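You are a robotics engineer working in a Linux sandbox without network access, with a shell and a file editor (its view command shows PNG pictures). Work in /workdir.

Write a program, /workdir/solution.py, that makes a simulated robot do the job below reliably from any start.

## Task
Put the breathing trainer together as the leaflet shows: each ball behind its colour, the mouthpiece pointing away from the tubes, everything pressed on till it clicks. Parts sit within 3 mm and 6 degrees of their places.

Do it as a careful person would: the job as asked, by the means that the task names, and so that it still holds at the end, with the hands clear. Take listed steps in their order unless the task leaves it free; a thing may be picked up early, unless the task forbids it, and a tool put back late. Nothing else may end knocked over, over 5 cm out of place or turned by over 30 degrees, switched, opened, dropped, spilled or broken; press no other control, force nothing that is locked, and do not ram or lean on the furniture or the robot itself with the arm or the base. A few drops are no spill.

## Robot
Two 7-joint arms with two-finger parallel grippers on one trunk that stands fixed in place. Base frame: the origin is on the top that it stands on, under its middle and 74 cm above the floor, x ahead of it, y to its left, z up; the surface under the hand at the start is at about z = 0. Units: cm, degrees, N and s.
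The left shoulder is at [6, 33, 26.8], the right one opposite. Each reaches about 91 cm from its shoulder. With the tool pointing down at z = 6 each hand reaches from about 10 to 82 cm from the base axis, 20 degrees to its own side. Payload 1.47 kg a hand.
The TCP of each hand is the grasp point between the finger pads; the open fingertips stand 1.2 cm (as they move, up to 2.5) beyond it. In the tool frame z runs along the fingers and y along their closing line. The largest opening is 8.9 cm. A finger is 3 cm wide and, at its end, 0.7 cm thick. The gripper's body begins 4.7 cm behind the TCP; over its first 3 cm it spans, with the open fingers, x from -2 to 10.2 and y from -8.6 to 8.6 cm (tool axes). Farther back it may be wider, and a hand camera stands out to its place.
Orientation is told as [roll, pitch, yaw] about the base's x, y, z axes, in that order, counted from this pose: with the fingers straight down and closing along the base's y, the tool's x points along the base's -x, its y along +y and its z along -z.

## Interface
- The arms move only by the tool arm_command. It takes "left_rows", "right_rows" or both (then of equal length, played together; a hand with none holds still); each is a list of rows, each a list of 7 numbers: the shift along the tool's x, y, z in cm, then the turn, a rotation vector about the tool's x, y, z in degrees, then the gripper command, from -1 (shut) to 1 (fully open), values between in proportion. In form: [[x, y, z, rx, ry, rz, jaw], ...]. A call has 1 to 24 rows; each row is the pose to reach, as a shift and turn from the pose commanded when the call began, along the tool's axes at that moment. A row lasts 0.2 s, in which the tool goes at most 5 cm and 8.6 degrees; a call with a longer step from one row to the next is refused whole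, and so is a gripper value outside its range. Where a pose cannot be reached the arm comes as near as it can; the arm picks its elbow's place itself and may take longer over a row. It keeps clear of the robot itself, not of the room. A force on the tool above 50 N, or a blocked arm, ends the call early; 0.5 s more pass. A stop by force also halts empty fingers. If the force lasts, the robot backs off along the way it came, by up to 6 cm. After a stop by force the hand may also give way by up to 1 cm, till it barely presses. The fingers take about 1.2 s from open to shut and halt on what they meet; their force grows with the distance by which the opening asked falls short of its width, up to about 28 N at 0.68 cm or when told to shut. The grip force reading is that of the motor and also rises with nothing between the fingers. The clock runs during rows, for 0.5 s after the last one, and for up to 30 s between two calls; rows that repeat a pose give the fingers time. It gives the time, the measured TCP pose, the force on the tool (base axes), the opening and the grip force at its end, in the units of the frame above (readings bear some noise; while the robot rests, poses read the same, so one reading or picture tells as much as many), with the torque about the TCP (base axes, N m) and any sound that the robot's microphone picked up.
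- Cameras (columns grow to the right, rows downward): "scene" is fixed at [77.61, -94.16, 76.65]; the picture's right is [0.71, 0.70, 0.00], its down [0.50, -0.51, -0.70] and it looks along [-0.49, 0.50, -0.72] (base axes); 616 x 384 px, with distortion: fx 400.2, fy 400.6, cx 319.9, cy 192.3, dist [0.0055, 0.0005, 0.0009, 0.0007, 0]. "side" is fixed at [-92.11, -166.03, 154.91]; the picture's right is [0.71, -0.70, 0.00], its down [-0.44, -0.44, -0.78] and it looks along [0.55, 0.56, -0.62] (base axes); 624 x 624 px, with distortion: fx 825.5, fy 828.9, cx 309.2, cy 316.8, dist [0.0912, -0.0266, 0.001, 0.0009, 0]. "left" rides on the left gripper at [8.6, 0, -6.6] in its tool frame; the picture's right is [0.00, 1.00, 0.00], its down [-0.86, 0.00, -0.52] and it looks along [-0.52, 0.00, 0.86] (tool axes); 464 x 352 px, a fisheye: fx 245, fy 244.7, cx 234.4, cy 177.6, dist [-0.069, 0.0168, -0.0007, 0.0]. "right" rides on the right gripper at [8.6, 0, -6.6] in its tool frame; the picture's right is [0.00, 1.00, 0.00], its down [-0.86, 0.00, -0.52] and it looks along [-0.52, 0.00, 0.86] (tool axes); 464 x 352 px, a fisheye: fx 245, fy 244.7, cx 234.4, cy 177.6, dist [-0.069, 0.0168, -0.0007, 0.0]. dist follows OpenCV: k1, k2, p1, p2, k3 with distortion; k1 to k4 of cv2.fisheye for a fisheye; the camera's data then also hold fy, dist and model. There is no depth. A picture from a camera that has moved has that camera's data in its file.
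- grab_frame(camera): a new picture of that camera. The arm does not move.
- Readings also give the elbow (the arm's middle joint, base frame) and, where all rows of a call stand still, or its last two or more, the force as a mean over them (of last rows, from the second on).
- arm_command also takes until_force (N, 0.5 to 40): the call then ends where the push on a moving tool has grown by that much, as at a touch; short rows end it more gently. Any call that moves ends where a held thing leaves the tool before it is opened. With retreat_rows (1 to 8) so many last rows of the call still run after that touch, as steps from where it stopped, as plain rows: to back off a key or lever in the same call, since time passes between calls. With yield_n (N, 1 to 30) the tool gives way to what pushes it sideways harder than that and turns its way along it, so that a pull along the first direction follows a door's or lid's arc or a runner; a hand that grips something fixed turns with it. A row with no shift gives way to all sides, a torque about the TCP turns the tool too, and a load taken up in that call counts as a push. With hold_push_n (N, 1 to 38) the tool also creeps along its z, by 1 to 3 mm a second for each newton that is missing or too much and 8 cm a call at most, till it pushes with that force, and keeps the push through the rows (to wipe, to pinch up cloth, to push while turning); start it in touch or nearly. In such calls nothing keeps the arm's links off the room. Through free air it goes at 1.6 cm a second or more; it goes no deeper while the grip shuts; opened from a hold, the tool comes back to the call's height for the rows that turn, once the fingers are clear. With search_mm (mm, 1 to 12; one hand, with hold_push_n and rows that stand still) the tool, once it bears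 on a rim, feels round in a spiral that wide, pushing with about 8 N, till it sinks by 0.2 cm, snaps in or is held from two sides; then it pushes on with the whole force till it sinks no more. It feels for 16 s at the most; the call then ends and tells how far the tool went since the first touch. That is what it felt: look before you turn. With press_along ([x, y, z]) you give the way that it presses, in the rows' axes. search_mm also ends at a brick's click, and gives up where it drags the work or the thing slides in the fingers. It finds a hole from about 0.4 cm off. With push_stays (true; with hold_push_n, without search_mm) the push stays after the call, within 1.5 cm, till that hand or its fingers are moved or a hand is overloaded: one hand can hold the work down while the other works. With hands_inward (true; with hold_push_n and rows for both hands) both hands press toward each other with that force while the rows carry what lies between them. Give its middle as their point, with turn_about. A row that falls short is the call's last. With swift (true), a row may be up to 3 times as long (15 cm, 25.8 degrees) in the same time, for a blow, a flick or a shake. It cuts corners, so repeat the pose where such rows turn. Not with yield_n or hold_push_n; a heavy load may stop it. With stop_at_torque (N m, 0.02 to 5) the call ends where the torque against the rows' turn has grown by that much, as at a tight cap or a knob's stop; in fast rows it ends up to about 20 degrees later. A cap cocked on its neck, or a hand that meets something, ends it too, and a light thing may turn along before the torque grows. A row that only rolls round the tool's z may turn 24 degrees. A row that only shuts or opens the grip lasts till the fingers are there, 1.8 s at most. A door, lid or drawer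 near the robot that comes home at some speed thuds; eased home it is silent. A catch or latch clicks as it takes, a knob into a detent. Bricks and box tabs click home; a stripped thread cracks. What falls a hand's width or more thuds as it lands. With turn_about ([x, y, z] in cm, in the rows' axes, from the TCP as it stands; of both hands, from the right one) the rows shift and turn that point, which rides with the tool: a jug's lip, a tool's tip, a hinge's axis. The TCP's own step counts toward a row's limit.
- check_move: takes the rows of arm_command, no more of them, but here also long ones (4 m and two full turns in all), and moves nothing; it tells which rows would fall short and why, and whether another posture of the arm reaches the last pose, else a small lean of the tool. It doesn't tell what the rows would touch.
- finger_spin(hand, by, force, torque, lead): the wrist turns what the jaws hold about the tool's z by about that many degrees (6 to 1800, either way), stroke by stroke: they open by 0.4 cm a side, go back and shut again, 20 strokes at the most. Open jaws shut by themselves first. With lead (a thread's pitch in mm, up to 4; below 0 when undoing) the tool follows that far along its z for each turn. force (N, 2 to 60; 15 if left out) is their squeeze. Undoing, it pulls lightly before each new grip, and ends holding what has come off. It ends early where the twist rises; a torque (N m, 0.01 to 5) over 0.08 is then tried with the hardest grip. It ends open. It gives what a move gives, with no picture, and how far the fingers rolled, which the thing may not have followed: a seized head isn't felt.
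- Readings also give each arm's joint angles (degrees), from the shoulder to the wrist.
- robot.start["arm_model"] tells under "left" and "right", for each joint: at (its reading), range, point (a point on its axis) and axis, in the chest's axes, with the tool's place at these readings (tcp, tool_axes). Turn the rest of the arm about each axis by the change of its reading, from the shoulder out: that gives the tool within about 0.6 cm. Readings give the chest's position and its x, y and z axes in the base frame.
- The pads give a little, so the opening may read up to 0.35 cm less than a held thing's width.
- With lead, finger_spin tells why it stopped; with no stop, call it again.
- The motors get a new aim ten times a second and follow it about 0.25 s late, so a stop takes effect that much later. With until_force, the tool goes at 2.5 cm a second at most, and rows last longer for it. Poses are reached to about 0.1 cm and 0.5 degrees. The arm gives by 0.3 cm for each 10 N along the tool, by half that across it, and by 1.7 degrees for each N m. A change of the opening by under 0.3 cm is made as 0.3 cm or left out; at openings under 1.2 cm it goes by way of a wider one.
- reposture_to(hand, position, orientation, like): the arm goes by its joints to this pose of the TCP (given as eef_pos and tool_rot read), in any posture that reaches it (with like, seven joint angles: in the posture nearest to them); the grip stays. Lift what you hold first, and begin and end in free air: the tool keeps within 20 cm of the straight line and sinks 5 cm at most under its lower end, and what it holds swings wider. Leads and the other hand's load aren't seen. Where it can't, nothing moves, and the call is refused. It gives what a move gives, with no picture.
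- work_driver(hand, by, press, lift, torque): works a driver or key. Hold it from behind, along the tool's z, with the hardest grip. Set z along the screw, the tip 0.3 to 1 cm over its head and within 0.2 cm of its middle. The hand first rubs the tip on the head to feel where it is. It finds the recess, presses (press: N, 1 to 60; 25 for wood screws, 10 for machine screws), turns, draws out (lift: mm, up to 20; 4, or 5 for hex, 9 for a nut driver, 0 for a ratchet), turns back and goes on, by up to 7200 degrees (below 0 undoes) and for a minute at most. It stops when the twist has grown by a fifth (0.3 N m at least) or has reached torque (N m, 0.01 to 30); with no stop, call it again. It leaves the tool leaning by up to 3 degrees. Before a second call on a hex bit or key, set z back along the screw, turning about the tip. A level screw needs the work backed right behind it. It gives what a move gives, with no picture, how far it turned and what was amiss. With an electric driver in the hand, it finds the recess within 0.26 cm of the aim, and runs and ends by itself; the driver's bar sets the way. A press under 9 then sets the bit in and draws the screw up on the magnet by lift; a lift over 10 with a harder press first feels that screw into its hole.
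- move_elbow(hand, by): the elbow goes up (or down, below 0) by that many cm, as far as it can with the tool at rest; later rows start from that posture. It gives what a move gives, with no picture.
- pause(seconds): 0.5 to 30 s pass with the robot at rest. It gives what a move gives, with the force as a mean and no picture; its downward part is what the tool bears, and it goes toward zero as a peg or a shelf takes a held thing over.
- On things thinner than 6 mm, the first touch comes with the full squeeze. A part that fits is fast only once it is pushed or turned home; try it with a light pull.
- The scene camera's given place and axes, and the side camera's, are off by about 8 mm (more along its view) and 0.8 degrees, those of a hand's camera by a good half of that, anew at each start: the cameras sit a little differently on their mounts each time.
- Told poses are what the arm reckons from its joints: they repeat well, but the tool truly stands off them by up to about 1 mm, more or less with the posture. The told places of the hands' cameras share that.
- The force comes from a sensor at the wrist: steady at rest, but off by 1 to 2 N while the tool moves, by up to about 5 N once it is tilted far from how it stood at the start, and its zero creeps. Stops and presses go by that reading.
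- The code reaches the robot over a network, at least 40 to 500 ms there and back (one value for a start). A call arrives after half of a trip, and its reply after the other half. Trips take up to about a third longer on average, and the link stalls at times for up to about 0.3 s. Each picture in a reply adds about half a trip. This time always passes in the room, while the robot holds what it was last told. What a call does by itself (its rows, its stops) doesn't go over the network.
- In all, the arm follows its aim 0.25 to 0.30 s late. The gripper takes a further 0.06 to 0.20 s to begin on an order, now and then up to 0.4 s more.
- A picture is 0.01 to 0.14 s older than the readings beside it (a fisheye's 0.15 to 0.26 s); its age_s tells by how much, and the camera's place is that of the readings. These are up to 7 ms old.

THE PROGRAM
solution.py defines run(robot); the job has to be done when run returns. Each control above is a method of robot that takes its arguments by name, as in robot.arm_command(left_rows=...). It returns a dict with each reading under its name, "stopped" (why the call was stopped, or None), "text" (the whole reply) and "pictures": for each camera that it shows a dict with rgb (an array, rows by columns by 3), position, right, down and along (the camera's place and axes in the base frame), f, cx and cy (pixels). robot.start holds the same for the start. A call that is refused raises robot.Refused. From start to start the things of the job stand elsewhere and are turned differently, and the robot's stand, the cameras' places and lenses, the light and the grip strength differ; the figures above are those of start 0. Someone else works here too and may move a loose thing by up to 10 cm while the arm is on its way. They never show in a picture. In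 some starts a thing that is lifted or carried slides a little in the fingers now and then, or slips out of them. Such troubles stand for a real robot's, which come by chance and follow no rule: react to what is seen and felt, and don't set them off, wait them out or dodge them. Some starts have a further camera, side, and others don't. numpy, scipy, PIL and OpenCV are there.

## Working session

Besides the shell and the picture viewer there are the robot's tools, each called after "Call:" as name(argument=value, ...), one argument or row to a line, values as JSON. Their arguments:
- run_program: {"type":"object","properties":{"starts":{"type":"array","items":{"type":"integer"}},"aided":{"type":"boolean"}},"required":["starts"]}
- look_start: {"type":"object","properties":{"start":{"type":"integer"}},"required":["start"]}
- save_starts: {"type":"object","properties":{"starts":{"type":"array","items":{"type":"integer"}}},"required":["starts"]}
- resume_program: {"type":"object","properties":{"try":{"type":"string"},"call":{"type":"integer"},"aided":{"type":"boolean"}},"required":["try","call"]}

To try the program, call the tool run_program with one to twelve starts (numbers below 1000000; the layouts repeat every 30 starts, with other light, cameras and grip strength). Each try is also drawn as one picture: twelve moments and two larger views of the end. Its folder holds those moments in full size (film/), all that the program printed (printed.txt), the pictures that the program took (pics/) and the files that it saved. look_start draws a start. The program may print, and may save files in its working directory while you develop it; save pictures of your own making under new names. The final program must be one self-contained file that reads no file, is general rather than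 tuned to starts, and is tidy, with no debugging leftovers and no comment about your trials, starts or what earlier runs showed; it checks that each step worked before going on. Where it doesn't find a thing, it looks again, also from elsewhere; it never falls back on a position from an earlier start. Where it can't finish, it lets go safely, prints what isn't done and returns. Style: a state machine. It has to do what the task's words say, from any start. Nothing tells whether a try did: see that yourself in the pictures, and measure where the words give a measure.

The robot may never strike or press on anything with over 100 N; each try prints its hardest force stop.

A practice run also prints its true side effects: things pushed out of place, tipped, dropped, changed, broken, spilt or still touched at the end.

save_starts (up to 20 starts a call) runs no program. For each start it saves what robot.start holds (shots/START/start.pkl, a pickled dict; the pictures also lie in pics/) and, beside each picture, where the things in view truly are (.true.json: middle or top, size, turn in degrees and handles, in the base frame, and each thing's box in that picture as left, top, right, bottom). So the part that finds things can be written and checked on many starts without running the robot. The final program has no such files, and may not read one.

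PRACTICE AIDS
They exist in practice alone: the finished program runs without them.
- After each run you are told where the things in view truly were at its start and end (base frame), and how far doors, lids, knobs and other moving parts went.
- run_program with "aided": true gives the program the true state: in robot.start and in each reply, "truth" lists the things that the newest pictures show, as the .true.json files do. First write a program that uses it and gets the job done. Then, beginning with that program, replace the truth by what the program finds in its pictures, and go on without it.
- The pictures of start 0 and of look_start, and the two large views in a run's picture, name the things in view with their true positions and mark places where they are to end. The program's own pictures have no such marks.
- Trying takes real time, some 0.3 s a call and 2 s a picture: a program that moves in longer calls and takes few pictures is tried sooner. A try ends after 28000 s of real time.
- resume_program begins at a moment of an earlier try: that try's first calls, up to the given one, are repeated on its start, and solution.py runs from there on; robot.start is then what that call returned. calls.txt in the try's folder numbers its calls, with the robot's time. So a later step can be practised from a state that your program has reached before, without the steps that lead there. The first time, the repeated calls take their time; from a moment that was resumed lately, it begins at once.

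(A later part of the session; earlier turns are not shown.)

Call:
run_program(
  starts=[230,231,232,233,234,235,236,237,238,239],
)

```text
start 230: the program ran to its end; ended at 532 s after 342 calls; force stops 0; side effects: none; picture: runs/043_start230/film.png
truly, at the start (base frame, cm): trainer base middle [17.8, -51.0, 6.9], turned -103.0 degrees; red ball middle [21.2, -35.1, 1.7], turned 174.0 degrees; yellow ball middle [22.4, -23.1, 1.7], turned 174.0 degrees; green ball middle [20.4, -27.6, 1.7], turned -79.0 degrees; clear tube middle [30.4, -23.9, 6.4], turned 174.0 degrees; clear tube middle [29.8, -29.9, 6.4], turned 174.0 degrees; clear tube middle [29.2, -35.9, 6.4], turned 174.0 degrees; trainer cover middle [33.8, -67.8, 0.9], turned 86.0 degrees; air filter middle [37.0, -47.6, 1.9], turned -22.0 degrees; mouthpiece middle [19.0, -73.2, 1.6], turned -63.0 degrees; blue lead middle [38.5, -10.3, 0.2]; red lead middle [38.4, -1.3, 0.2]; blue plug middle [23.7, -8.0, 0.6], turned -90.0 degrees; red plug middle [23.7, -3.6, 0.6], turned -90.0 degrees; blue plug middle [23.7, -12.6, 0.6], turned -90.0 degrees; red plug middle [23.7, 1.0, 0.6], turned -90.0 degrees
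truly, at the end (base frame, cm): trainer base middle [17.8, -50.8, 6.9], turned -103.0 degrees; red ball middle [21.3, -46.5, 2.7], turned -96.0 degrees; yellow ball middle [20.4, -50.2, 2.7], turned 175.0 degrees; green ball middle [19.5, -53.9, 2.7], turned 159.0 degrees; clear tube middle [19.5, -54.0, 7.4], turned -118.0 degrees; clear tube middle [20.4, -50.3, 7.4], turned 136.0 degrees; clear tube middle [21.3, -46.6, 7.4], turned 167.0 degrees; trainer cover middle [20.2, -51.3, 13.4], turned -104.0 degrees; air filter middle [13.8, -54.8, 3.5], turned -96.0 degrees; mouthpiece middle [12.8, -54.5, 6.0], turned -103.0 degrees; filter holder middle [27.0, -64.0, 0.5], turned -90.0 degrees; peg drainer middle [25.8, -29.3, 1.0], turned -96.0 degrees; leaflet middle [55.4, -43.9, 13.3], turned -87.0 degrees
All steps are made. The last look could not confirm: tube behind the red dot, tube behind the yellow dot, tube behind the green dot.

start 231: the program ran to its end; ended at 633 s after 419 calls; force stops 0; side effects: none; picture: runs/043_start231/film.png
truly, at the start (base frame, cm): trainer base middle [30.8, -38.5, 6.9], turned 95.0 degrees; red ball middle [13.6, -22.0, 1.7], turned 163.0 degrees; yellow ball middle [17.1, -10.5, 1.7], turned 163.0 degrees; green ball middle [15.3, -16.3, 1.7], turned 163.0 degrees; clear tube middle [24.7, -12.9, 6.4], turned 163.0 degrees; clear tube middle [23.0, -18.6, 6.4], turned 163.0 degrees; clear tube middle [21.3, -24.4, 6.4], turned 163.0 degrees; trainer cover middle [38.8, -58.4, 0.9], turned -20.0 degrees; air filter middle [14.3, -69.3, 1.9], turned 41.0 degrees; mouthpiece middle [21.1, -63.4, 1.2], turned 174.0 degrees; blue lead middle [38.5, -0.3, 0.2]; red lead middle [38.4,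 8.7, 0.2]; blue plug middle [23.7, -2.6, 0.6], turned -90.0 degrees; blue plug middle [23.7, 2.0, 0.6], turned -90.0 degrees; filter holder middle [27.0, -54.0, 0.5], turned -90.0 degrees; red plug middle [23.7, 6.4, 0.6], turned -90.0 degrees
truly, at the end (base frame, cm): trainer base middle [30.8, -38.9, 6.9], turned 95.0 degrees; red ball middle [28.9, -44.1, 2.7], turned 101.0 degrees; yellow ball middle [28.6, -40.3, 2.7], turned 43.0 degrees; green ball middle [28.1, -36.5, 2.7], turned -151.0 degrees; clear tube middle [28.2, -36.5, 7.4], turned -25.0 degrees; clear tube middle [28.5, -40.3, 7.4], turned 50.0 degrees; clear tube middle [28.8, -44.0, 7.4], turned 110.0 degrees; trainer cover middle [28.4, -39.2, 13.4], turned 95.0 degrees; air filter middle [33.3, -33.9, 3.5], turned 91.0 degrees; mouthpiece middle [34.4, -33.8, 6.0], turned 96.0 degrees; filter holder middle [27.0, -54.0, 0.5], turned -90.0 degrees; leaflet middle [59.4, -49.7, 13.3], turned -87.0 degrees; peg drainer middle [19.2, -17.6, 1.0], turned -107.0 degrees; blue plug middle [23.7, -2.6, 0.6], turned -90.0 degrees; blue lead middle [38.5, -0.3, 0.2]; blue plug middle [23.7, 2.0, 0.6], turned -90.0 degrees
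All steps are made.

start 232: the program ran to its end; ended at 662 s after 417 calls; force stops 0; side effects: none; picture: runs/043_start232/film.png
truly, at the start (base frame, cm): trainer base middle [31.6, -23.4, 6.9], turned -99.0 degrees; red ball middle [10.2, -8.6, 1.7], turned 169.0 degrees; yellow ball middle [8.3, 3.9, 1.7], turned -67.0 degrees; green ball middle [10.9, -1.2, 1.7], turned -174.0 degrees; clear tube middle [18.2, 5.7, 6.4], turned -174.0 degrees; clear tube middle [18.8, -0.3, 6.4], turned -174.0 degrees; clear tube middle [19.5, -6.3, 6.4], turned -174.0 degrees; trainer cover middle [35.2, -43.0, 0.9], turned 102.0 degrees; air filter middle [18.5, -15.5, 1.9], turned 174.0 degrees; mouthpiece middle [19.0, -49.6, 1.2], turned -156.0 degrees; leaflet middle [52.1, -32.4, 13.3], turned -90.0 degrees; filter holder middle [22.0, -39.0, 0.5], turned -90.0 degrees; blue lead middle [33.5, 14.7, 0.2]; peg drainer middle [14.9, -0.7, 1.0], turned -84.0 degrees; blue plug middle [18.7, 12.4, 0.6], turned -90.0 degrees; red lead middle [33.4, 23.7, 0.2]
truly, at the end (base frame, cm): trainer base middle [27.0, -23.4, 6.9], turned 29.0 degrees; red ball middle [21.6, -23.7, 2.7], turned -152.0 degrees; yellow ball middle [25.0, -21.8, 2.7], turned -38.0 degrees; green ball middle [28.3, -20.0, 2.7], turned -180.0 degrees; clear tube middle [28.3, -20.0, 7.4], turned -107.0 degrees; clear tube middle [24.9, -21.8, 7.4], turned -106.0 degrees; clear tube middle [21.6, -23.6, 7.4], turned 155.0 degrees; trainer cover middle [25.9, -21.3, 13.4], turned 28.0 degrees; air filter middle [32.7, -23.7, 3.5], turned 53.0 degrees; mouthpiece middle [33.2, -24.6, 6.0], turned 28.0 degrees; leaflet middle [52.1, -32.4, 13.3], turned -90.0 degrees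; filter holder middle [22.0, -39.0, 0.5], turned -90.0 degrees; peg drainer middle [14.3, -0.1, 1.0], turned -84.0 degrees; blue plug middle [18.7, 12.4, 0.6], turned -90.0 degrees; blue lead middle [33.5, 14.7, 0.2]
pick: the green ball has shifted
All steps are made.

start 233: the program ran to its end; ended at 1325 s after 715 calls; force stops 0; side effects: none; picture: runs/043_start233/film.png
truly, at the start (base frame, cm): trainer base middle [38.6, -41.1, 6.9], turned 100.0 degrees; red ball middle [18.7, -39.7, 1.7], turned -171.0 degrees; yellow ball middle [16.8, -27.8, 1.7], turned -171.0 degrees; green ball middle [17.7, -33.7, 1.7], turned -171.0 degrees; clear tube middle [24.7, -26.5, 6.4], turned -171.0 degrees; clear tube middle [25.6, -32.5, 6.4], turned -171.0 degrees; clear tube middle [26.6, -38.4, 6.4], turned -171.0 degrees; trainer cover middle [15.4, -76.7, 0.9], turned -174.0 degrees; air filter middle [15.9, -51.6, 1.9], turned -81.0 degrees; mouthpiece middle [34.6, -55.3, 1.2], turned 11.0 degrees; blue lead middle [38.5, -5.3, 0.2]; red lead middle [38.4, 3.7, 0.2]; blue plug middle [23.7, -3.0, 0.6], turned -90.0 degrees; blue plug middle [23.7, -7.6, 0.6], turned -90.0 degrees; red plug middle [23.7, 1.4, 0.6], turned -90.0 degrees; red plug middle [23.7, 6.0, 0.6], turned -90.0 degrees
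truly, at the end (base frame, cm): trainer base middle [14.9, -12.2, 6.9], turned 120.0 degrees; red ball middle [15.3, -17.6, 2.7], turned -89.0 degrees; yellow ball middle [13.5, -14.3, 2.7], turned -127.0 degrees; green ball middle [11.6, -11.0, 2.7], turned 66.0 degrees; clear tube middle [15.2, -17.6, 7.4], turned -149.0 degrees; clear tube middle [13.4, -14.3, 7.4], turned -75.0 degrees; clear tube middle [11.5, -11.0, 7.4], turned -37.0 degrees; trainer cover middle [12.8, -13.3, 13.4], turned 120.0 degrees; air filter middle [15.2, -6.5, 3.5], turned 25.0 degrees; mouthpiece middle [34.6, -55.3, 1.2], turned 11.0 degrees; blue plug middle [23.7, -7.6, 0.6], turned -90.0 degrees; blue plug middle [23.7, -3.0, 0.6], turned -90.0 degrees; red plug middle [23.7, 1.4, 0.6], turned -90.0 degrees; red plug middle [23.7, 6.0, 0.6], turned -90.0 degrees; peg drainer middle [21.5, -33.1, 1.0], turned -81.0 degrees; blue lead middle [38.5, -5.3, 0.2]
Not done: mouthpiece

start 234: the program ran to its end; ended at 630 s after 363 calls; force stops 0; side effects: none; picture: runs/043_start234/film.png
truly, at the start (base frame, cm): trainer base middle [23.6, -27.5, 6.9], turned 3.0 degrees; red ball middle [18.9, -4.0, 1.7], turned 160.0 degrees; yellow ball middle [14.6, -0.6, 1.7], turned -171.0 degrees; green ball middle [15.5, -6.5, 1.7], turned -171.0 degrees; clear tube middle [22.5, 0.7, 6.4], turned -171.0 degrees; clear tube middle [23.5, -5.2, 6.4], turned -171.0 degrees; clear tube middle [24.4, -11.2, 6.4], turned -171.0 degrees; trainer cover middle [53.1, -53.5, 0.9], turned -178.0 degrees; air filter middle [37.4, -36.0, 1.9], turned 81.0 degrees; mouthpiece middle [20.2, -53.8, 1.2], turned -143.0 degrees; filter holder middle [27.0, -44.0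, 0.5], turned -90.0 degrees; leaflet middle [56.1, -23.2, 13.3], turned -93.0 degrees; blue lead middle [38.5, 9.7, 0.2]; red lead middle [38.4, 18.7, 0.2]; blue plug middle [23.7, 7.4, 0.6], turned -90.0 degrees; blue plug middle [23.7, 12.0, 0.6], turned -90.0 degrees
truly, at the end (base frame, cm): trainer base middle [23.6, -27.2, 6.9], turned 4.0 degrees; red ball middle [18.6, -25.1, 2.7], turned -172.0 degrees; yellow ball middle [22.3, -24.8, 2.7], turned 37.0 degrees; green ball middle [26.1, -24.6, 2.7], turned 169.0 degrees; clear tube middle [26.1, -24.6, 7.4], turned 80.0 degrees; clear tube middle [22.3, -24.9, 7.4], turned 139.0 degrees; clear tube middle [18.5, -25.1, 7.4], turned 154.0 degrees; trainer cover middle [23.4, -24.8, 13.4], turned 4.0 degrees; air filter middle [28.6, -29.9, 3.5], turned -50.0 degrees; mouthpiece middle [28.6, -30.9, 6.0], turned 3.0 degrees; filter holder middle [27.0, -44.0, 0.5], turned -90.0 degrees; leaflet middle [56.1, -23.2, 13.3], turned -93.0 degrees; peg drainer middle [19.4, -5.9, 1.0], turned -81.0 degrees; blue plug middle [23.7, 7.4, 0.6], turned -90.0 degrees
All steps are made.

start 235: the program ran to its end; ended at 581 s after 352 calls; force stops 0; side effects: none; picture: runs/043_start235/film.png
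truly, at the start (base frame, cm): trainer base middle [26.0, -47.5, 6.9], turned -150.0 degrees; red ball middle [27.3, -33.8, 1.7], turned -174.0 degrees; yellow ball middle [22.8, -15.5, 1.1], turned -51.0 degrees; green ball middle [26.7, -27.8, 1.7], turned -174.0 degrees; clear tube middle [34.0, -21.0, 6.4], turned -174.0 degrees; clear tube middle [34.7, -27.0, 6.4], turned -174.0 degrees; clear tube middle [35.3, -33.0, 6.4], turned -174.0 degrees; trainer cover middle [40.4, -70.8, 0.9], turned -107.0 degrees; air filter middle [41.9, -50.6, 1.9], turned 140.0 degrees; mouthpiece middle [16.1, -68.5, 1.6], turned -62.0 degrees; red lead middle [38.4, -1.3, 0.2]; blue lead middle [38.5, -10.3, 0.2]; red plug middle [23.7, -3.6, 0.6], turned -90.0 degrees; blue plug middle [23.7, -8.0, 0.6], turned -90.0 degrees; red plug middle [23.7, 1.0, 0.6], turned -90.0 degrees; blue plug middle [23.7, -12.6, 0.6], turned -90.0 degrees
truly, at the end (base frame, cm): trainer base middle [29.9, -47.9, 6.9], turned 90.0 degrees; red ball middle [27.4, -52.8, 2.7], turned -112.0 degrees; yellow ball middle [27.5, -49.0, 2.7], turned 100.0 degrees; green ball middle [27.5, -45.3, 2.7], turned -96.0 degrees; clear tube middle [27.5, -45.2, 7.4], turned -166.0 degrees; clear tube middle [27.5, -49.0, 7.4], turned 150.0 degrees; clear tube middle [27.5, -52.8, 7.4], turned 111.0 degrees; trainer cover middle [27.5, -47.9, 13.4], turned 89.0 degrees; air filter middle [32.9, -43.1, 3.5], turned -161.0 degrees; mouthpiece middle [34.0, -43.1, 6.0], turned 90.0 degrees; peg drainer middle [30.6, -27.4, 1.0], turned -84.0 degrees; leaflet middle [57.9, -42.2, 13.3], turned -92.0 degrees; filter holder middle [27.0, -64.0, 0.5], turned -90.0 degrees; blue plug middle [23.7, -12.6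, 0.6], turned -90.0 degrees; blue lead middle [38.5, -10.3, 0.2]; blue plug middle [23.7, -8.0, 0.6], turned -90.0 degrees
All steps are made.

start 236: the program ran to its end; ended at 724 s after 432 calls; force stops 0; side effects: none; picture: runs/043_start236/film.png
truly, at the start (base frame, cm): trainer base middle [22.5, -52.2, 6.9], turned -163.0 degrees; red ball middle [21.3, -43.1, 1.1], turned 175.0 degrees; yellow ball middle [22.0, -19.3, 1.7], turned 178.0 degrees; green ball middle [21.7, -25.3, 1.7], turned 178.0 degrees; clear tube middle [30.0, -19.6, 6.4], turned 178.0 degrees; clear tube middle [29.7, -25.6, 6.4], turned 178.0 degrees; clear tube middle [29.5, -31.6, 6.4], turned 178.0 degrees; trainer cover middle [43.8, -76.2, 0.9], turned -167.0 degrees; air filter middle [38.8, -55.4, 1.9], turned 40.0 degrees; mouthpiece middle [15.7, -67.6, 1.2], turned 8.0 degrees; red lead middle [38.4, -1.3, 0.2]; blue lead middle [38.5, -10.3, 0.2]; lead chart middle [59.1, 16.0, 8.9], turned -90.0 degrees; red plug middle [23.7, -3.6, 0.6], turned -90.0 degrees; red plug middle [23.7, 1.0, 0.6], turned -90.0 degrees; blue plug middle [23.7, -8.0, 0.6], turned -90.0 degrees
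truly, at the end (base frame, cm): trainer base middle [30.2, -47.9, 6.9], turned 62.0 degrees; red ball middle [25.8, -51.0, 2.7], turned 134.0 degrees; yellow ball middle [27.6, -47.7, 2.7], turned -155.0 degrees; green ball middle [29.5, -44.3, 2.7], turned -172.0 degrees; clear tube middle [29.4, -44.4, 7.4], turned 167.0 degrees; clear tube middle [27.6, -47.7, 7.4], turned 17.0 degrees; clear tube middle [25.8, -51.1, 7.4], turned 32.0 degrees; trainer cover middle [28.1, -46.7, 13.4], turned 62.0 degrees; air filter middle [35.2, -45.1, 3.5], turned 54.0 degrees; mouthpiece middle [36.1, -45.6, 6.0], turned 61.0 degrees; leaflet middle [55.8, -39.9, 13.3], turned -83.0 degrees; filter holder middle [27.0, -64.0, 0.5], turned -90.0 degrees; peg drainer middle [25.8, -25.5, 1.0], turned -92.0 degrees; blue plug middle [23.7, -12.6, 0.6], turned -90.0 degrees; blue lead middle [38.5, -10.3, 0.2]
All steps are made.

start 237: the program ran to its end; ended at 597 s after 349 calls; force stops 0; side effects: none; picture: runs/043_start237/film.png
truly, at the start (base frame, cm): trainer base middle [19.9, -54.1, 6.9], turned -11.0 degrees; red ball middle [24.3, -38.4, 1.7], turned -157.0 degrees; yellow ball middle [19.6, -27.4, 1.7], turned -157.0 degrees; green ball middle [21.9, -32.9, 1.7], turned -157.0 degrees; clear tube middle [27.0, -24.3, 6.4], turned -157.0 degrees; clear tube middle [29.3, -29.8, 6.4], turned -157.0 degrees; clear tube middle [31.6, -35.3, 6.4], turned -157.0 degrees; trainer cover middle [36.6, -58.6, 0.9], turned 76.0 degrees; air filter middle [4.9, -61.1, 1.9], turned -143.0 degrees; mouthpiece middle [20.6, -78.4, 1.6], turned -86.0 degrees; lead chart middle [54.1, 11.0, 8.9], turned -90.0 degrees; red lead middle [33.4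, -6.3, 0.2]; blue lead middle [33.5, -15.3, 0.2]; filter holder middle [22.0, -69.0, 0.5], turned -90.0 degrees; pad board middle [25.5, 11.0, 1.4], turned -90.0 degrees; red plug middle [18.7, -8.6, 0.6], turned -90.0 degrees
truly, at the end (base frame, cm): trainer base middle [19.8, -54.0, 6.9], turned -11.0 degrees; red ball middle [15.4, -50.8, 2.7], turned -160.0 degrees; yellow ball middle [19.3, -51.4, 2.7], turned -154.0 degrees; green ball middle [23.1, -52.2, 2.7], turned -170.0 degrees; clear tube middle [23.0, -52.2, 7.4], turned -172.0 degrees; clear tube middle [19.2, -51.5, 7.4], turned -41.0 degrees; clear tube middle [15.5, -50.7, 7.4], turned -171.0 degrees; trainer cover middle [20.3, -51.7, 13.4], turned -11.0 degrees; air filter middle [24.0, -57.9, 3.5], turned -153.0 degrees; mouthpiece middle [23.7, -59.0, 6.0], turned -12.0 degrees; filter holder middle [22.0, -69.0, 0.5], turned -90.0 degrees; peg drainer middle [25.6, -31.3, 1.0], turned -67.0 degrees; leaflet middle [53.8, -56.1, 13.3], turned -89.0 degrees; blue plug middle [18.7, -17.6, 0.6], turned -90.0 degrees
pick: the cover is not where it was
All steps are made.

start 238: the program ran to its end; ended at 606 s after 353 calls; force stops 0; side effects: none; picture: runs/043_start238/film.png
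truly, at the start (base frame, cm): trainer base middle [35.0, -37.7, 6.9], turned 113.0 degrees; red ball middle [18.1, -23.3, 1.7], turned -165.0 degrees; yellow ball middle [15.0, -11.7, 1.7], turned -165.0 degrees; green ball middle [17.8, -15.3, 1.7], turned -93.0 degrees; clear tube middle [22.7, -9.6, 6.4], turned -165.0 degrees; clear tube middle [24.3, -15.4, 6.4], turned -165.0 degrees; clear tube middle [25.8, -21.2, 6.4], turned -165.0 degrees; trainer cover middle [44.0, -64.8, 0.9], turned -173.0 degrees; air filter middle [17.7, -58.9, 1.9], turned -46.0 degrees; mouthpiece middle [22.8, -66.7, 1.6], turned -49.0 degrees; blue lead middle [38.5, -0.3, 0.2]; red lead middle [38.4, 8.7, 0.2]; filter holder middle [27.0, -54.0, 0.5], turned -90.0 degrees; leaflet middle [56.8, -26.7, 13.3], turned -96.0 degrees; blue plug middle [23.7, -2.6, 0.6], turned -90.0 degrees; blue plug middle [23.7, 2.0, 0.6], turned -90.0 degrees
truly, at the end (base frame, cm): trainer base middle [35.0, -38.0, 6.9], turned 114.0 degrees; red ball middle [34.8, -43.4, 2.7], turned -116.0 degrees; yellow ball middle [33.3, -40.0, 2.7], turned -135.0 degrees; green ball middle [31.8, -36.6, 2.7], turned -34.0 degrees; clear tube middle [31.8, -36.5, 7.4], turned -82.0 degrees; clear tube middle [33.3, -40.0, 7.4], turned 39.0 degrees; clear tube middle [34.8, -43.5, 7.4], turned -171.0 degrees; trainer cover middle [32.9, -39.0, 13.4], turned 114.0 degrees; air filter middle [35.8, -32.4, 3.5], turned 115.0 degrees; mouthpiece middle [36.8, -32.0, 6.0], turned 113.0 degrees; leaflet middle [56.8, -26.7, 13.3], turned -96.0 degrees; filter holder middle [27.0, -54.0, 0.5], turned -90.0 degrees; peg drainer middle [20.3, -16.5, 1.0], turned -75.0 degrees; blue lead middle [38.5,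 -0.3, 0.2]; blue plug middle [23.7, -2.6, 0.6], turned -90.0 degrees; blue plug middle [23.7, 2.0, 0.6], turned -90.0 degrees
pick: the filter is not where it was
All steps are made.

start 239: the program ran to its end; ended at 727 s after 403 calls; force stops 0; side effects: none; picture: runs/043_start239/film.png
truly, at the start (base frame, cm): trainer base middle [22.2, -46.4, 6.9], turned 85.0 degrees; red ball middle [20.0, -28.0, 1.7], turned 152.0 degrees; yellow ball middle [25.8, -17.4, 1.7], turned 152.0 degrees; green ball middle [22.9, -22.7, 1.7], turned 152.0 degrees; clear tube middle [32.8, -21.3, 6.4], turned 152.0 degrees; clear tube middle [29.9, -26.5, 6.4], turned 152.0 degrees; clear tube middle [27.1, -31.8, 6.4], turned 152.0 degrees; trainer cover middle [34.2, -54.9, 0.9], turned -86.0 degrees; air filter middle [17.0, -61.4, 1.9], turned -53.0 degrees; mouthpiece middle [35.1, -69.3, 1.2], turned -177.0 degrees; blue lead middle [38.5, -5.3, 0.2]; red lead middle [38.4, 3.7, 0.2]; lead chart middle [59.1, 21.0, 8.9], turned -90.0 degrees; blue plug middle [23.7, -3.0, 0.6], turned -90.0 degrees; red plug middle [23.7, 1.4, 0.6], turned -90.0 degrees; blue plug middle [23.7, -7.6, 0.6], turned -90.0 degrees
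truly, at the end (base frame, cm): trainer base middle [22.3, -46.7, 6.9], turned 84.0 degrees; red ball middle [19.3, -51.3, 2.7], turned 150.0 degrees; yellow ball middle [19.8, -47.7, 2.7], turned -72.0 degrees; green ball middle [20.1, -43.9, 2.7], turned 30.0 degrees; clear tube middle [20.2, -43.8, 7.4], turned 39.0 degrees; clear tube middle [19.8, -47.6, 7.4], turned 39.0 degrees; clear tube middle [19.4, -51.4, 7.4], turned 70.0 degrees; trainer cover middle [19.9, -46.5, 13.4], turned 85.0 degrees; air filter middle [25.7, -42.3, 3.5], turned -29.0 degrees; mouthpiece middle [26.8, -42.4, 6.0], turned 84.0 degrees; filter holder middle [27.0, -59.0, 0.5], turned -90.0 degrees; leaflet middle [50.5, -48.2, 13.3], turned -86.0 degrees; peg drainer middle [26.4, -24.7, 1.0], turned -118.0 degrees; blue plug middle [23.7, -7.6, 0.6], turned -90.0 degrees
All steps are made.
```

```bash
cd /workdir; python3 dev/sum.py 043; grep -n -i -E "plan|state|setback" runs/043_start233/log.txt | cut -c1-200 | tail -80
```

```text
043_start230 F | tub t0.03 P-0.03* | tub t0.09 P-0.01* | tub t0.56 t0.54 t0.09 P-0.02* | red | yel | gre | cov t0.16 !!POP@265 P0.04* P16.77 | fil t0.13 P0.03* | mou t0.58 SLID P0.09* END
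043_start231 F | tub t0.12 P0.01* | tub t0.59 t0.65 t0.07 P-0.02* | tub t0.70 t0.08 P-0.03* | red | yel | gre | cov t0.56 t0.12 P0.01* F | fil t0.07 P0.01* V | mou> | mou> | mou t0.56 SLID P0.15* END
043_start232 F | bas> V | bas> | tub t0.09 P-0.01* | tub t0.11 P-0.07* | tub t0.12 P0.02* | red | yel | gre !!green ball has shifted@226 | gre | cov t0.14 P0.03* | fil t0.15 P0.05* V | mou> | mou> | mou t0.58 P0.03* END
043_start233 F | bas> V | bas> | tub t0.09 P0.04* | tub t0.68 t0.12 P-0.01* | tub t0.11 P-0.00* | red | yel | gre | cov t0.17 P0.04* | fil t0.14 P0.02* V | bas> | bas> | bas> | bas> | bas> | bas> | bas> | bas> | bas> | bas> | bas> | bas> | bas> | bas> | bas>
043_start234 F | tub t0.11 P0.04* | tub t0.10 P0.02* | tub t0.11 P0.01* | red | yel | gre | cov t0.44 t0.12 P0.02* | fil t0.14 P0.02* V | mou> | mou t0.54 P0.04* END
043_start235 F | bas> V | bas> | tub t0.11 P-0.02* | tub t0.11 P0.00* | tub t0.11 P-0.02* | red | yel | gre | cov t0.14 P0.04* | fil t0.19 P0.11* | mou t0.59 P0.06* END
043_start236 F | bas> V | bas> | tub t0.62 t0.10 P-0.04* | tub t0.52 t0.53 t0.03 P-0.06* | tub t0.11 P0.05* | red SLID | yel | gre | cov t0.49 t0.49 t0.17 P0.02* F | fil t0.16 P0.07* V | mou> | mou t0.59 SLID P-0.02* END
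043_start237 F | tub t0.11 P0.04* | tub t0.08 P-0.01* | tub t0.59 t0.11 P0.04* | red SLID SLID | yel | gre | cov !!cover is not where it was@236 F | cov SLID t0.15 P0.05* F | fil t0.20 P0.05* | mou t0.60 P0.06* END
043_start238 F | tub t-0.01 P-0.15* | tub t0.70 t0.61 t0.10 P0.01* | tub t0.11 P-0.01* | red SLID | yel | gre | cov t0.10 P0.02* V | fil !!filter is not where it was@273 F | fil t0.16 P0.06* | mou t0.53 SLID P0.09* END
043_start239 F | tub t0.13 P0.01* | tub t0.10 P0.00* | tub t0.66 t0.07 P-0.02* | red | yel | gre | cov t0.15 P0.02* | fil t0.16 P0.06* V | mou> V | mou> | mou t0.54 P0.04* END
19:   plan ('base', False, 'lean 11>11 cost 2.2', '[38.57 -41.06 0.00]', '[15.00 -12.00 0.00]')
24:   plan ('base', False, 'lean 11>11 cost 2.2', '[38.57 -41.06 0.00]', '[15.00 -12.00 0.00]')
36:   plan ('tube', True, 'lean 11>11 cost 1.0', '[24.63 -26.57 0.65]', '[15.37 -17.44 1.65]')
54:   plan ('tube', True, 'lean 11>11 cost 1.4', '[25.69 -32.48 0.65]', '[13.59 -14.09 1.65]')
74:   plan ('tube', True, 'lean 11>11 cost 1.2', '[26.57 -38.34 0.65]', '[11.66 -10.72 1.65]')
92:   plan ('red ball', True, 'lean 22>0 cost 5.3', '[18.64 -39.58 1.70]', '[15.58 -17.28 14.20]')
112:   plan ('yellow ball', True, 'lean 31>0 cost 5.4', '[16.80 -27.74 1.70]', '[13.60 -13.98 14.20]')
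132:   plan ('green ball', True, 'lean 31>0 cost 5.3', '[17.69 -33.66 1.70]', '[11.68 -10.70 14.20]')
152:   plan ('cover', True, 'lean 0>0 cost 0.9', '[15.35 -76.71 0.00]', '[12.98 -13.01 12.50]')
170:   plan ('filter', True, 'lean 22>22 cost 2.8', '[15.82 -51.53 0.00]', '[15.33 -6.06 1.55]')
192:   plan ('base', False, 'lean 0>0 cost 0.5', '[15.07 -11.85 0.00]', '[15.00 -12.00 0.00]')
204:   plan ('base', False, 'lean 0>0 cost 0.6', '[15.00 -12.00 0.00]', '[15.00 -12.00 0.00]')
216:   plan ('base', False, 'lean 0>0 cost 0.6', '[15.00 -12.00 0.00]', '[15.00 -12.00 0.00]')
228:   plan ('base', False, 'lean 0>0 cost 0.6', '[15.00 -12.00 0.00]', '[15.00 -12.00 0.00]')
240:   plan ('base', False, 'lean 0>0 cost 0.6', '[15.00 -12.00 0.00]', '[15.00 -12.00 0.00]')
252:   plan ('base', False, 'lean 0>0 cost 0.6', '[15.00 -12.00 0.00]', '[15.00 -12.00 0.00]')
264:   plan ('base', False, 'lean 0>0 cost 0.6', '[15.00 -12.00 0.00]', '[15.00 -12.00 0.00]')
276:   plan ('base', False, 'lean 0>0 cost 0.6', '[15.00 -12.00 0.00]', '[15.00 -12.00 0.00]')
288:   plan ('base', False, 'lean 0>0 cost 0.6', '[15.00 -12.00 0.00]', '[15.00 -12.00 0.00]')
300:   plan ('base', False, 'lean 0>0 cost 0.6', '[15.00 -12.00 0.00]', '[15.00 -12.00 0.00]')
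312:   plan ('base', False, 'lean 0>0 cost 0.6', '[15.00 -12.00 0.00]', '[15.00 -12.00 0.00]')
324:   plan ('base', False, 'lean 0>0 cost 0.6', '[15.00 -12.00 0.00]', '[15.00 -12.00 0.00]')
336:   plan ('base', False, 'lean 0>0 cost 0.6', '[15.00 -12.00 0.00]', '[15.00 -12.00 0.00]')
348:   plan ('base', False, 'lean 0>0 cost 0.6', '[15.00 -12.00 0.00]', '[15.00 -12.00 0.00]')
360:   plan ('base', False, 'lean 0>0 cost 0.6', '[15.00 -12.00 0.00]', '[15.00 -12.00 0.00]')
```

```bash
cd /workdir; cat src/g_plan.py
```

```text
# ---------------------------------------------------------------- planning

WAY_ROOM = 2.0
VIEW_CHANGES = ((0, 0), (5, 0), (10, 0), (16, 0), (8, 22), (16, 22))
LEANS = (0, 11, -11, 22, -22, 31, -31, 40, -40, -52, -58)
HANDY_LEAN = 35
MOST_LEAN = 62
MOST_SLIDE = 0.9
OPENING = 1.6
RELEASE = 1.0
SLACK = 0.2
REGRASP_COST = 3.0
HOPELESS = 9
NUDGE = 6.0
SHUT = Grip(None, None, 0.0, 0.0)
ENTERED = 0.3


def room_at(joints, balls, obstacles):
    tool = link_poses(joints)[7]
    return min(hand_room([tool], balls, obstacles)[0], arm_room(joints, balls, obstacles))


def swing_is_clear(start, end, balls, obstacles):
    """Whether the straight way in joint space stays near the straight line and clear of everything."""
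    postures = np.linspace(start, end, int(abs(end - start).max() / 4) + 4)
    tools = np.array([link_poses(joints)[7] for joints in postures])
    track = tools[:, :3, 3]
    if norm(track - np.linspace(track[0], track[-1], len(track)), axis=1).max() > 17:
        return False
    if track[:, 2].min() < min(track[0, 2], track[-1, 2]) - 3:
        return False
    room = np.minimum(hand_room(tools, balls, obstacles), [arm_room(q, balls, obstacles) for q in postures])
    return room.min() > min(WAY_ROOM, room[0], room[-1]) - 0.2


def way_stations(start, goal, spares):
    """Postures to go by when the direct swing is not clear: some plain ones, and spare ones strewn round them."""
    def above(joints):
        return posture(shifted(link_poses(joints)[7], 10 * UP))

    def raised(joints):
        heading = bearing(link_poses(joints)[7][:3, 3] - SHOULDER)
        return np.r_[heading, RAISED_JOINTS, np.clip(joints[6] + heading - joints[0] - joints[2], -160, 160)]

    first, last = raised(start), raised(goal)
    plain = [q for q in (above(goal), last, (first + last) / 2, first, above(start)) if q is not None]
    chance = np.random.default_rng(spares)
    strewn = chance.choice([start, goal, *plain], spares) + chance.normal(0, (18, 14, 0, 14, 8, 14, 25), (spares, 7))
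    return plain + list(strewn.clip(JOINT_LOW + 8, JOINT_HIGH - 8))


def find_way(start, goal, stations, is_clear):
    """The fewest stations, and then the goal, with a clear swing to each from the one before; empty if none."""
    ways = [[start]]
    for way in ways:
        if is_clear(way[-1], goal):
            return way[1:] + [goal]
        reached = [is_clear(way[-1], station) for station in stations]
        ways += [way + [station] for station in compress(stations, reached)]
        stations = list(compress(stations, np.logical_not(reached)))
    return []


def stood_off(tool, balls):
    """The nearest pose at this height with the room to the robot's own body that it needs for a swing."""
    for far in range(6):
        tools = [shifted(tool, step) for step in circle(far, count=12)]
        room = hand_room(tools, balls, Obstacles(ROBOT_SOLIDS))
        if room.max() > WAY_ROOM and posture(tools[room.argmax()]) is not None:
            return tools[room.argmax()]
    return tool


def travel(arm, goal, balls, obstacles):
    """Takes the arm to a posture. Close to the robot's own body the hand goes in straight lines."""
    tool = link_poses(goal)[7]
    leaving, arriving = stood_off(arm.tool, balls), stood_off(tool, balls)
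    if apart(leaving, arm.tool):
        arm.glide(leaving, TOUCH)
    swing_over(arm, posture(arriving) if apart(arriving, tool) else goal, balls, obstacles)
    if apart(arriving, tool):
        arm.glide(tool, TOUCH)


def swing_over(arm, goal, balls, obstacles):
    """Swings the arm to a posture, by as few stations as keep it clear."""
    refused = []

    def is_clear(start, end):
        untried = all(abs(np.r_[start, end] - swing).max() > 4 for swing in refused)
        return untried and swing_is_clear(start, end, balls, obstacles)

    for spares in (0, 0, 40, 120):
        stations = [q for q in way_stations(arm.joints, goal, spares) if room_at(q, balls, obstacles) > WAY_ROOM]
        for station in find_way(arm.joints, goal, stations, is_clear):
            if not arm.swing(station):
                refused.append(np.r_[arm.joints, station])
                break
            if station is goal:
                return
    raise NoWay("there is no clear way for the arm")


def view_pose(target, heading, distance, slant):
    """The tool pose from which the camera sees a point, clear above the fingers in its picture."""
    turn = tool_turn(heading, slant - 23)
    eye = target + rot_z(heading) @ rot_y(slant) @ UP * distance
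    return pose(eye - turn @ CAMERA[:3, 3], turn)


def view_postures(target, heading, distance, slant, balls, obstacles):
    """The clear postures for looking at a point from about that heading, the best first."""
    options = []
    for (farther, flatter), aside in product(VIEW_CHANGES, range(-180, 180, 15)):
        joints = posture(view_pose(target, heading + aside, distance + farther, slant + flatter))
        if joints is not None and room_at(joints, balls, obstacles) > WAY_ROOM:
            options.append((abs(aside) / 40 + farther / 4 + flatter / 5 + strain(joints), joints))
    return [joints for _, joints in sorted(options, key=lambda option: option[0])]


# A visit: the hand swings to the hover posture, goes straight down to the tool pose, and comes back up.
# part is the pose of the part that is taken or left there.
Visit = namedtuple("Visit", "tool part hover cost")
Route = namedtuple("Route", "kind grip pick place cost")
Plan = namedtuple("Plan", "thing route to_seat")


def slides(lean, sink, height):
    """How far off the pads' middle to take a point so that their low corner stays less than a height under it."""
    if not lean:
        return 0.0, 0.6, -0.6
    angle = np.radians(abs(lean))
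    least = PAD_HALF_WIDTH + (sink * np.cos(angle) - height) / np.sin(angle)
    choices = max(least, 0), max(least, 0) + 0.4, -0.8
    return [-np.sign(lean) * slide for slide in choices if least <= slide < MOST_SLIDE]


def grasps(kind, frame):
    """(cost, grip, tool pose) for each way to take a part with a level closing line, the plainest first."""
    options, solids = [], put(frame, kind.solids)
    part, bottom = Obstacles(solids), max(skin(solids)[:, 2].min(), 0)
    for rank, grip in enumerate(kind.grips):
        axis = UP if kind.form == "ball" else frame[:3, 2]
        closing = np.cross(axis, UP) if grip.closing is None else frame[:3, :3] @ grip.closing
        if abs(closing[2]) > 0.2:
            continue
        headings = np.arange(0, 360, 15) if norm(closing) < 0.2 else bearing(closing) + np.array([90, -90])
        contact = apply(frame, grip.point)
        for lean in LEANS:
            for heading, slide in product(headings, slides(lean, grip.sink, contact[2] - bottom - 0.16)):
                tool = pose(contact, tool_turn(heading, lean)) @ pose((slide, 0, grip.sink - tip_reach(grip.width)))
                if hand_room([tool], hand_balls(grip.width + OPENING), part)[0] > -SLACK:
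                    options.append((min(rank, 2) + abs(lean) / 25 + 1.5 * abs(slide), grip, tool))
    return sorted(options, key=lambda option: option[0])


def laden(gap, kind, hold):
    """Balls that fill the hand together with what it holds."""
    points = skin(put(hold, kind.solids))
    return np.vstack([hand_balls(gap), np.c_[points, np.zeros(len(points)), np.full(len(points), 0.2)]])


def rise_for(tool, balls, height):
    """How far a tool must rise for the hand and its load to pass over that height."""
    return height + 1.5 - (apply(tool, balls[:, :3])[:, 2] - balls[:, 3]).min()


def carry_height(kind):
    return 3.5 if kind.name == BASE.name else TALLEST


def plan_visit(tool, kind, frame, grip, opening, obstacles, slack=0.0):
    """The visit to a tool pose, or None if the hand or the arm lacks more room for it than the slack."""
    fingers = np.vstack([hand_balls(grip.width), hand_balls(grip.width + opening)])
    if between(tool[:3, 2], -UP) > MOST_LEAN or hand_room([tool], fingers, obstacles)[0] < -slack:
        return None
    rise = max(rise_for(tool, laden(grip.width, kind, inv(tool) @ frame), carry_height(kind)),
               rise_for(tool, fingers, TALLEST), 3.5)
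    postures = [posture(shifted(tool, UP * z)) for z in (-0.5, rise / 2, rise)]
    if any(joints is None for joints in postures) or abs(np.diff(postures, axis=0)).max() > 45:
        return None
    tools = [shifted(tool, UP * z) for z in np.linspace(0, rise, 9)]
    room = min(*hand_room(tools, fingers, obstacles), *(arm_room(joints, fingers, obstacles) for joints in postures))
    if room < -slack or hand_room(tools, fingers, KEEP_OUT).min() < 0.1:
        return None
    return Visit(tool, frame, postures[-1], strain(np.array(postures)).max() + 2 * max(1 - room, 0) ** 2)


def like_poses(kind, goal, hold):
    """The poses in which a held part fills the same place as at the goal."""
    spins = range(0, 360, 15)
    if kind.form == "ball":
        return [pose(goal[:3, 3], tool_turn(spin, lean) @ hold[:3, :3]) for spin in spins for lean in LEANS[:3]]
    return [goal @ level(yaw=spin) for spin in spins] if kind.form == "round" else [goal]


def shun(tool, failed):
    """The extra cost of a tool pose that is like some that have failed."""
    return 3 * sum(norm(step_between(tool, other) * (3, 3, 3, 1, 1, 1)) < 25 for other in failed)


def plan_place(kind, grip, hold, goal, obstacles, slack=0.0, failed=()):
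    """The best visit that brings a held part to a goal, or None."""
    visits = (plan_visit(frame @ inv(hold), kind, frame, grip, RELEASE, obstacles, slack)
              for frame in like_poses(kind, goal, hold))
    return cheapest(visit._replace(cost=visit.cost + (between(visit.tool[:3, 2], -UP) / 30) ** 2
                                   + shun(visit.tool, failed)) for visit in visits if visit)


def plan_picks(kind, frame, obstacles, failed=(), slack=0.0):
    """The best pick for each different hold, as routes without a place. Picks like the failed ones are shunned."""
    best = {}
    for cost, grip, tool in grasps(kind, frame):
        first_column = {"ball": 3, "round": 2}.get(kind.form, 0)
        likeness = (*grip.point, grip.width, *(inv(tool) @ frame)[:3, first_column:].round(1).flat)
        pick = plan_visit(tool, kind, frame, grip, OPENING, obstacles, slack)
        if pick and shun(tool, failed) < HOPELESS:
            cost += pick.cost + shun(tool, failed)
            if likeness not in best or cost < best[likeness].cost:
                best[likeness] = Route(kind, grip, pick, None, cost)
    return sorted(best.values(), key=lambda route: route.cost)


def plan_route(picks, goal, obstacles):
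    """The best way to go on from one of the picks to a goal, or None."""
    best = None
    for route in picks:
        if best and route.cost >= best.cost:
            break
        place = plan_place(route.kind, route.grip, inv(route.pick.tool) @ route.pick.part, goal, obstacles)
        if place and (not best or route.cost + place.cost < best.cost):
            best = route._replace(place=place, cost=route.cost + place.cost)
    return best


def first_grip(kind):
    return kind._replace(grips=kind.grips[:1])


def plan_seating(picks, goal, obstacles):
    return plan_route([route for route in picks if route.grip is route.kind.grips[0]], goal, obstacles)


def can_grip(kind, frame, opening, obstacles, most_lean=MOST_LEAN):
    return any(plan_visit(tool, kind, frame, grip, opening, obstacles) for _, grip, tool in grasps(kind, frame)
               if between(tool[:3, 2], -UP) < most_lean)


def free_poses(scene, kind, near, without=None, rest=None):
    """Poses on bare table for a part, the handiest first; upright, if no other rest is given."""
    grid, clearance, rest = scene.grid, scene.clearance(without), rest or kind.rests[0]
    outline = np.unique(skin(put(rest.pose, kind.solids))[:, :2].round(), axis=0)
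    spots = grid.points()[::4, ::4, :2][clearance[::4, ::4] > 3]
    handiness = (abs(norm(spots - SHOULDER[:2], axis=1) - 30) / 8 + norm(spots - near[:2], axis=1) / 15
                 + (18 - spots[:, 0]).clip(0) / 6)
    options = []
    for yaw in range(0, 360, 30) if rest.period else (0,):
        room = grid.sample(clearance, spots[:, None] + outline @ rot_z(yaw)[:2, :2].T).min(axis=1)
        costs = handiness + (5 - room).clip(0) / 1.5
        options += [(cost, *spot, yaw) for cost, spot in zip(costs[room > 1], spots[room > 1])]
    return [level(x, y, 0, yaw) @ rest.pose for _, x, y, yaw in sorted(options)]


def plan_parking(scene, hold, near):
    """The visit that puts a held part down on some bare table."""
    obstacles = Obstacles(scene.solids())
    for spot in free_poses(scene, hold.kind, near)[:96]:
        visit = plan_place(hold.kind, hold.grip, hold.pose, spot, obstacles, SLACK)
        if visit:
            return visit
    return None


def plan_push(kind, frame, obstacles):
    """The visit that sets the shut fingertips on the top of a part, or None."""
    top = apply(frame, UP * skin(kind.solids)[:, 2].max())
    tools = (pose(top + UP * (0.6 + 0.015 * lean), tool_turn(heading, lean)) @ level(z=-tip_reach(0))
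             for lean in (0, 11, 22, 31) for heading in range(0, 360, 15))
    visits = (plan_visit(tool, kind, frame, SHUT, 0.0, obstacles) for tool in tools)
    return cheapest(visit._replace(cost=visit.cost + between(visit.tool[:3, 2], -UP) / 8) for visit in visits if visit)


def plan_nudge(scene, thing):
    """The route by which the shut fingers push a low part along the table to where it has more room, or None."""
    kind, points = thing.kind, skin(put(thing.pose, thing.kind.solids))
    if points[:, 2].min() > TRAY_TOP / 2 or points[:, 2].max() > TALLEST / 3:
        return None
    obstacles = Obstacles(scene.solids()), Obstacles(scene.solids(thing))
    middle, ways = points.mean(axis=0) * (1, 1, 0), circle(1, count=36)
    room = scene.grid.sample(scene.clearance(thing), middle + ways[:, None] * np.linspace(0, NUDGE, 3)[:, None])
    gains = room.mean(axis=1) - room[:, 0]
    for way, lean, side in product(ways[np.argsort(-gains)[:(gains > 0).sum()]], LEANS[:9], (90, -90)):
        behind, height = ((points - middle) @ way).min() - 1.4, 0.3 + PAD_HALF_WIDTH * np.sin(np.radians(abs(lean)))
        tool = pose(middle + behind * way + height * UP, tool_turn(bearing(way) + side, lean)) @ level(z=-tip_reach(0))
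        visits = [plan_visit(shifted(tool, way * far), kind, shifted(thing.pose, way * far), SHUT, 0.0,
                             obstacles[far > 0]) for far in np.linspace(0, NUDGE, 4).tolist()]
        if all(visits):
            return Route(kind, SHUT, visits[0], visits[-1], 0.0)
    return None


def plan_regrasp(scene, thing, picks, goal):
    """The route to a rest from which a new hold can bring a part to the goal, or a step nearer to that."""
    kind, obstacles = thing.kind, Obstacles(scene.solids(thing))
    ranks = [rest is rest_of(kind, thing.pose) for rest in kind.rests].index(True) + 1
    spots = [free_poses(scene, kind, thing.centre, thing, rest) for rest in kind.rests[:ranks]]

    def ways(picks, ranks, turns):
        """The routes to the first few rests from which there is a way onward, with the cost of that."""
        for rank in range(ranks if picks else 0):
            for number, spot in enumerate(spots[rank][:turns if kind.rests[rank].period else turns // 8]):
                route = plan_route(picks, spot, obstacles)
                if route and onward(rank, number):
                    yield route._replace(cost=route.cost + onward(rank, number).cost + REGRASP_COST)

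    @lru_cache(maxsize=None)
    def onward(rank, number):
        if rank:
            return next(ways(plan_picks(kind, spots[rank][number], obstacles), rank, 16), None)
        return plan_seating(plan_picks(first_grip(kind), spots[0][number], obstacles), goal, obstacles)

    return cheapest(ways(picks, ranks, 96), 5)


def cheapest(options, count=None):
    return min(islice(options, count), key=lambda option: option.cost, default=None)


def assembly(steps):
    """The base and the parts of some steps, as one part."""
    solids = BASE.solids + [solid for step in steps for solid in put(step.seat, step.kind.solids)]
    covered = [step for step in steps if step.kind is COVER]
    grips = [grip._replace(point=apply(step.seat, grip.point)) for step in covered for grip in COVER.grips[:1]]
    return BASE._replace(solids=solids, grips=grips or BASE.grips)


def is_roomy(scene, frame, steps, margin):
    """Whether the hand has room for all steps that are left, with the base at this pose."""
    fixed = [solid._replace(radius=solid.radius + margin) for solid in ROBOT_SOLIDS + scene.stands]
    return all(can_grip(first_grip(step.kind), frame @ step.release, RELEASE,
                        Obstacles(fixed + put(frame, assembly(steps[:number]).solids)), HANDY_LEAN)
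               for number, step in reversed(list(enumerate(steps))) if number >= len(scene.seated))


def plan_base_move(scene, base, thing, steps, failed):
    """The route that brings the base to where the rest of the job, and the next part, can be got at."""
    kind, obstacles, bystanders = assembly(scene.seated), Obstacles(scene.solids(base)), scene.solids(base, thing)
    if not plan_picks(thing.kind, thing.pose, Obstacles(bystanders), failed):
        return None
    picks = plan_picks(kind, base.pose, obstacles, failed)
    for spot in free_poses(scene, kind, base.centre, base)[:300]:
        route = plan_route(picks, spot, obstacles)
        if route and is_roomy(scene, spot, steps, 2.5) and can_grip(
                thing.kind, thing.pose, OPENING, Obstacles(bystanders + put(spot, kind.solids))):
            return route
    return None


def plan_next(scene, thing, steps, failed):
    """What to move next, by which route, and whether that ends in the part's seat; None if nothing helps."""
    base = scene.of_kind(BASE)[0]
    goal = base.pose @ steps[len(scene.seated)].release
    obstacles = Obstacles(scene.solids(thing))
    easy_picks = plan_picks(thing.kind, thing.pose, obstacles, failed)

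    def move_base():
        route = plan_base_move(scene, base, thing, steps, failed)
        return route and Plan(base, route, False)

    def move_part(picks):
        route = plan_seating(picks, goal, obstacles)
        detour = None if route and thing.is_upright else plan_regrasp(scene, thing, picks, goal)
        return Plan(thing, detour, False) if detour else route and Plan(thing, route, True)

    def nudge():
        route = plan_nudge(scene, thing)
        return route and Plan(thing, route, False)

    if easy_picks and is_roomy(scene, base.pose, steps, 1.0):
        return move_part(easy_picks) or move_base()
    return (move_base() or move_part(easy_picks or plan_picks(thing.kind, thing.pose, obstacles, failed, SLACK))
            or nudge())


# A touch on a seat's rim: where the part was, how high it stood, and the way toward the opening that was felt.
Probe = namedtuple("Probe", "place height toward")


def next_probe(probes):
    """Where the seat's opening most likely is, as a level step from where it was seen."""
    cells = Grid((-0.8, -0.8), (0.81, 0.81), 0.02).points()[..., :2]
    belief = (1 + (norm(cells, axis=2) / 0.25) ** 2) ** -2
    for probe in probes:
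        dip = max(other.height for other in probes) - probe.height
        distance = norm(cells - probe.place, axis=2)
        if dip < ENTERED:
            belief *= 1.02 - np.exp(-(distance / 0.09) ** 4)
            belief *= np.exp(0.7 * unit(cells - probe.place) @ probe.toward / max(norm(probe.toward), 1))
        if dip > 0.08:
            belief *= 0.2 + np.exp(-(distance / 0.2) ** 2)
    return cells.reshape(-1, 2)[ndimage.gaussian_filter(belief, 3).argmax()]
```

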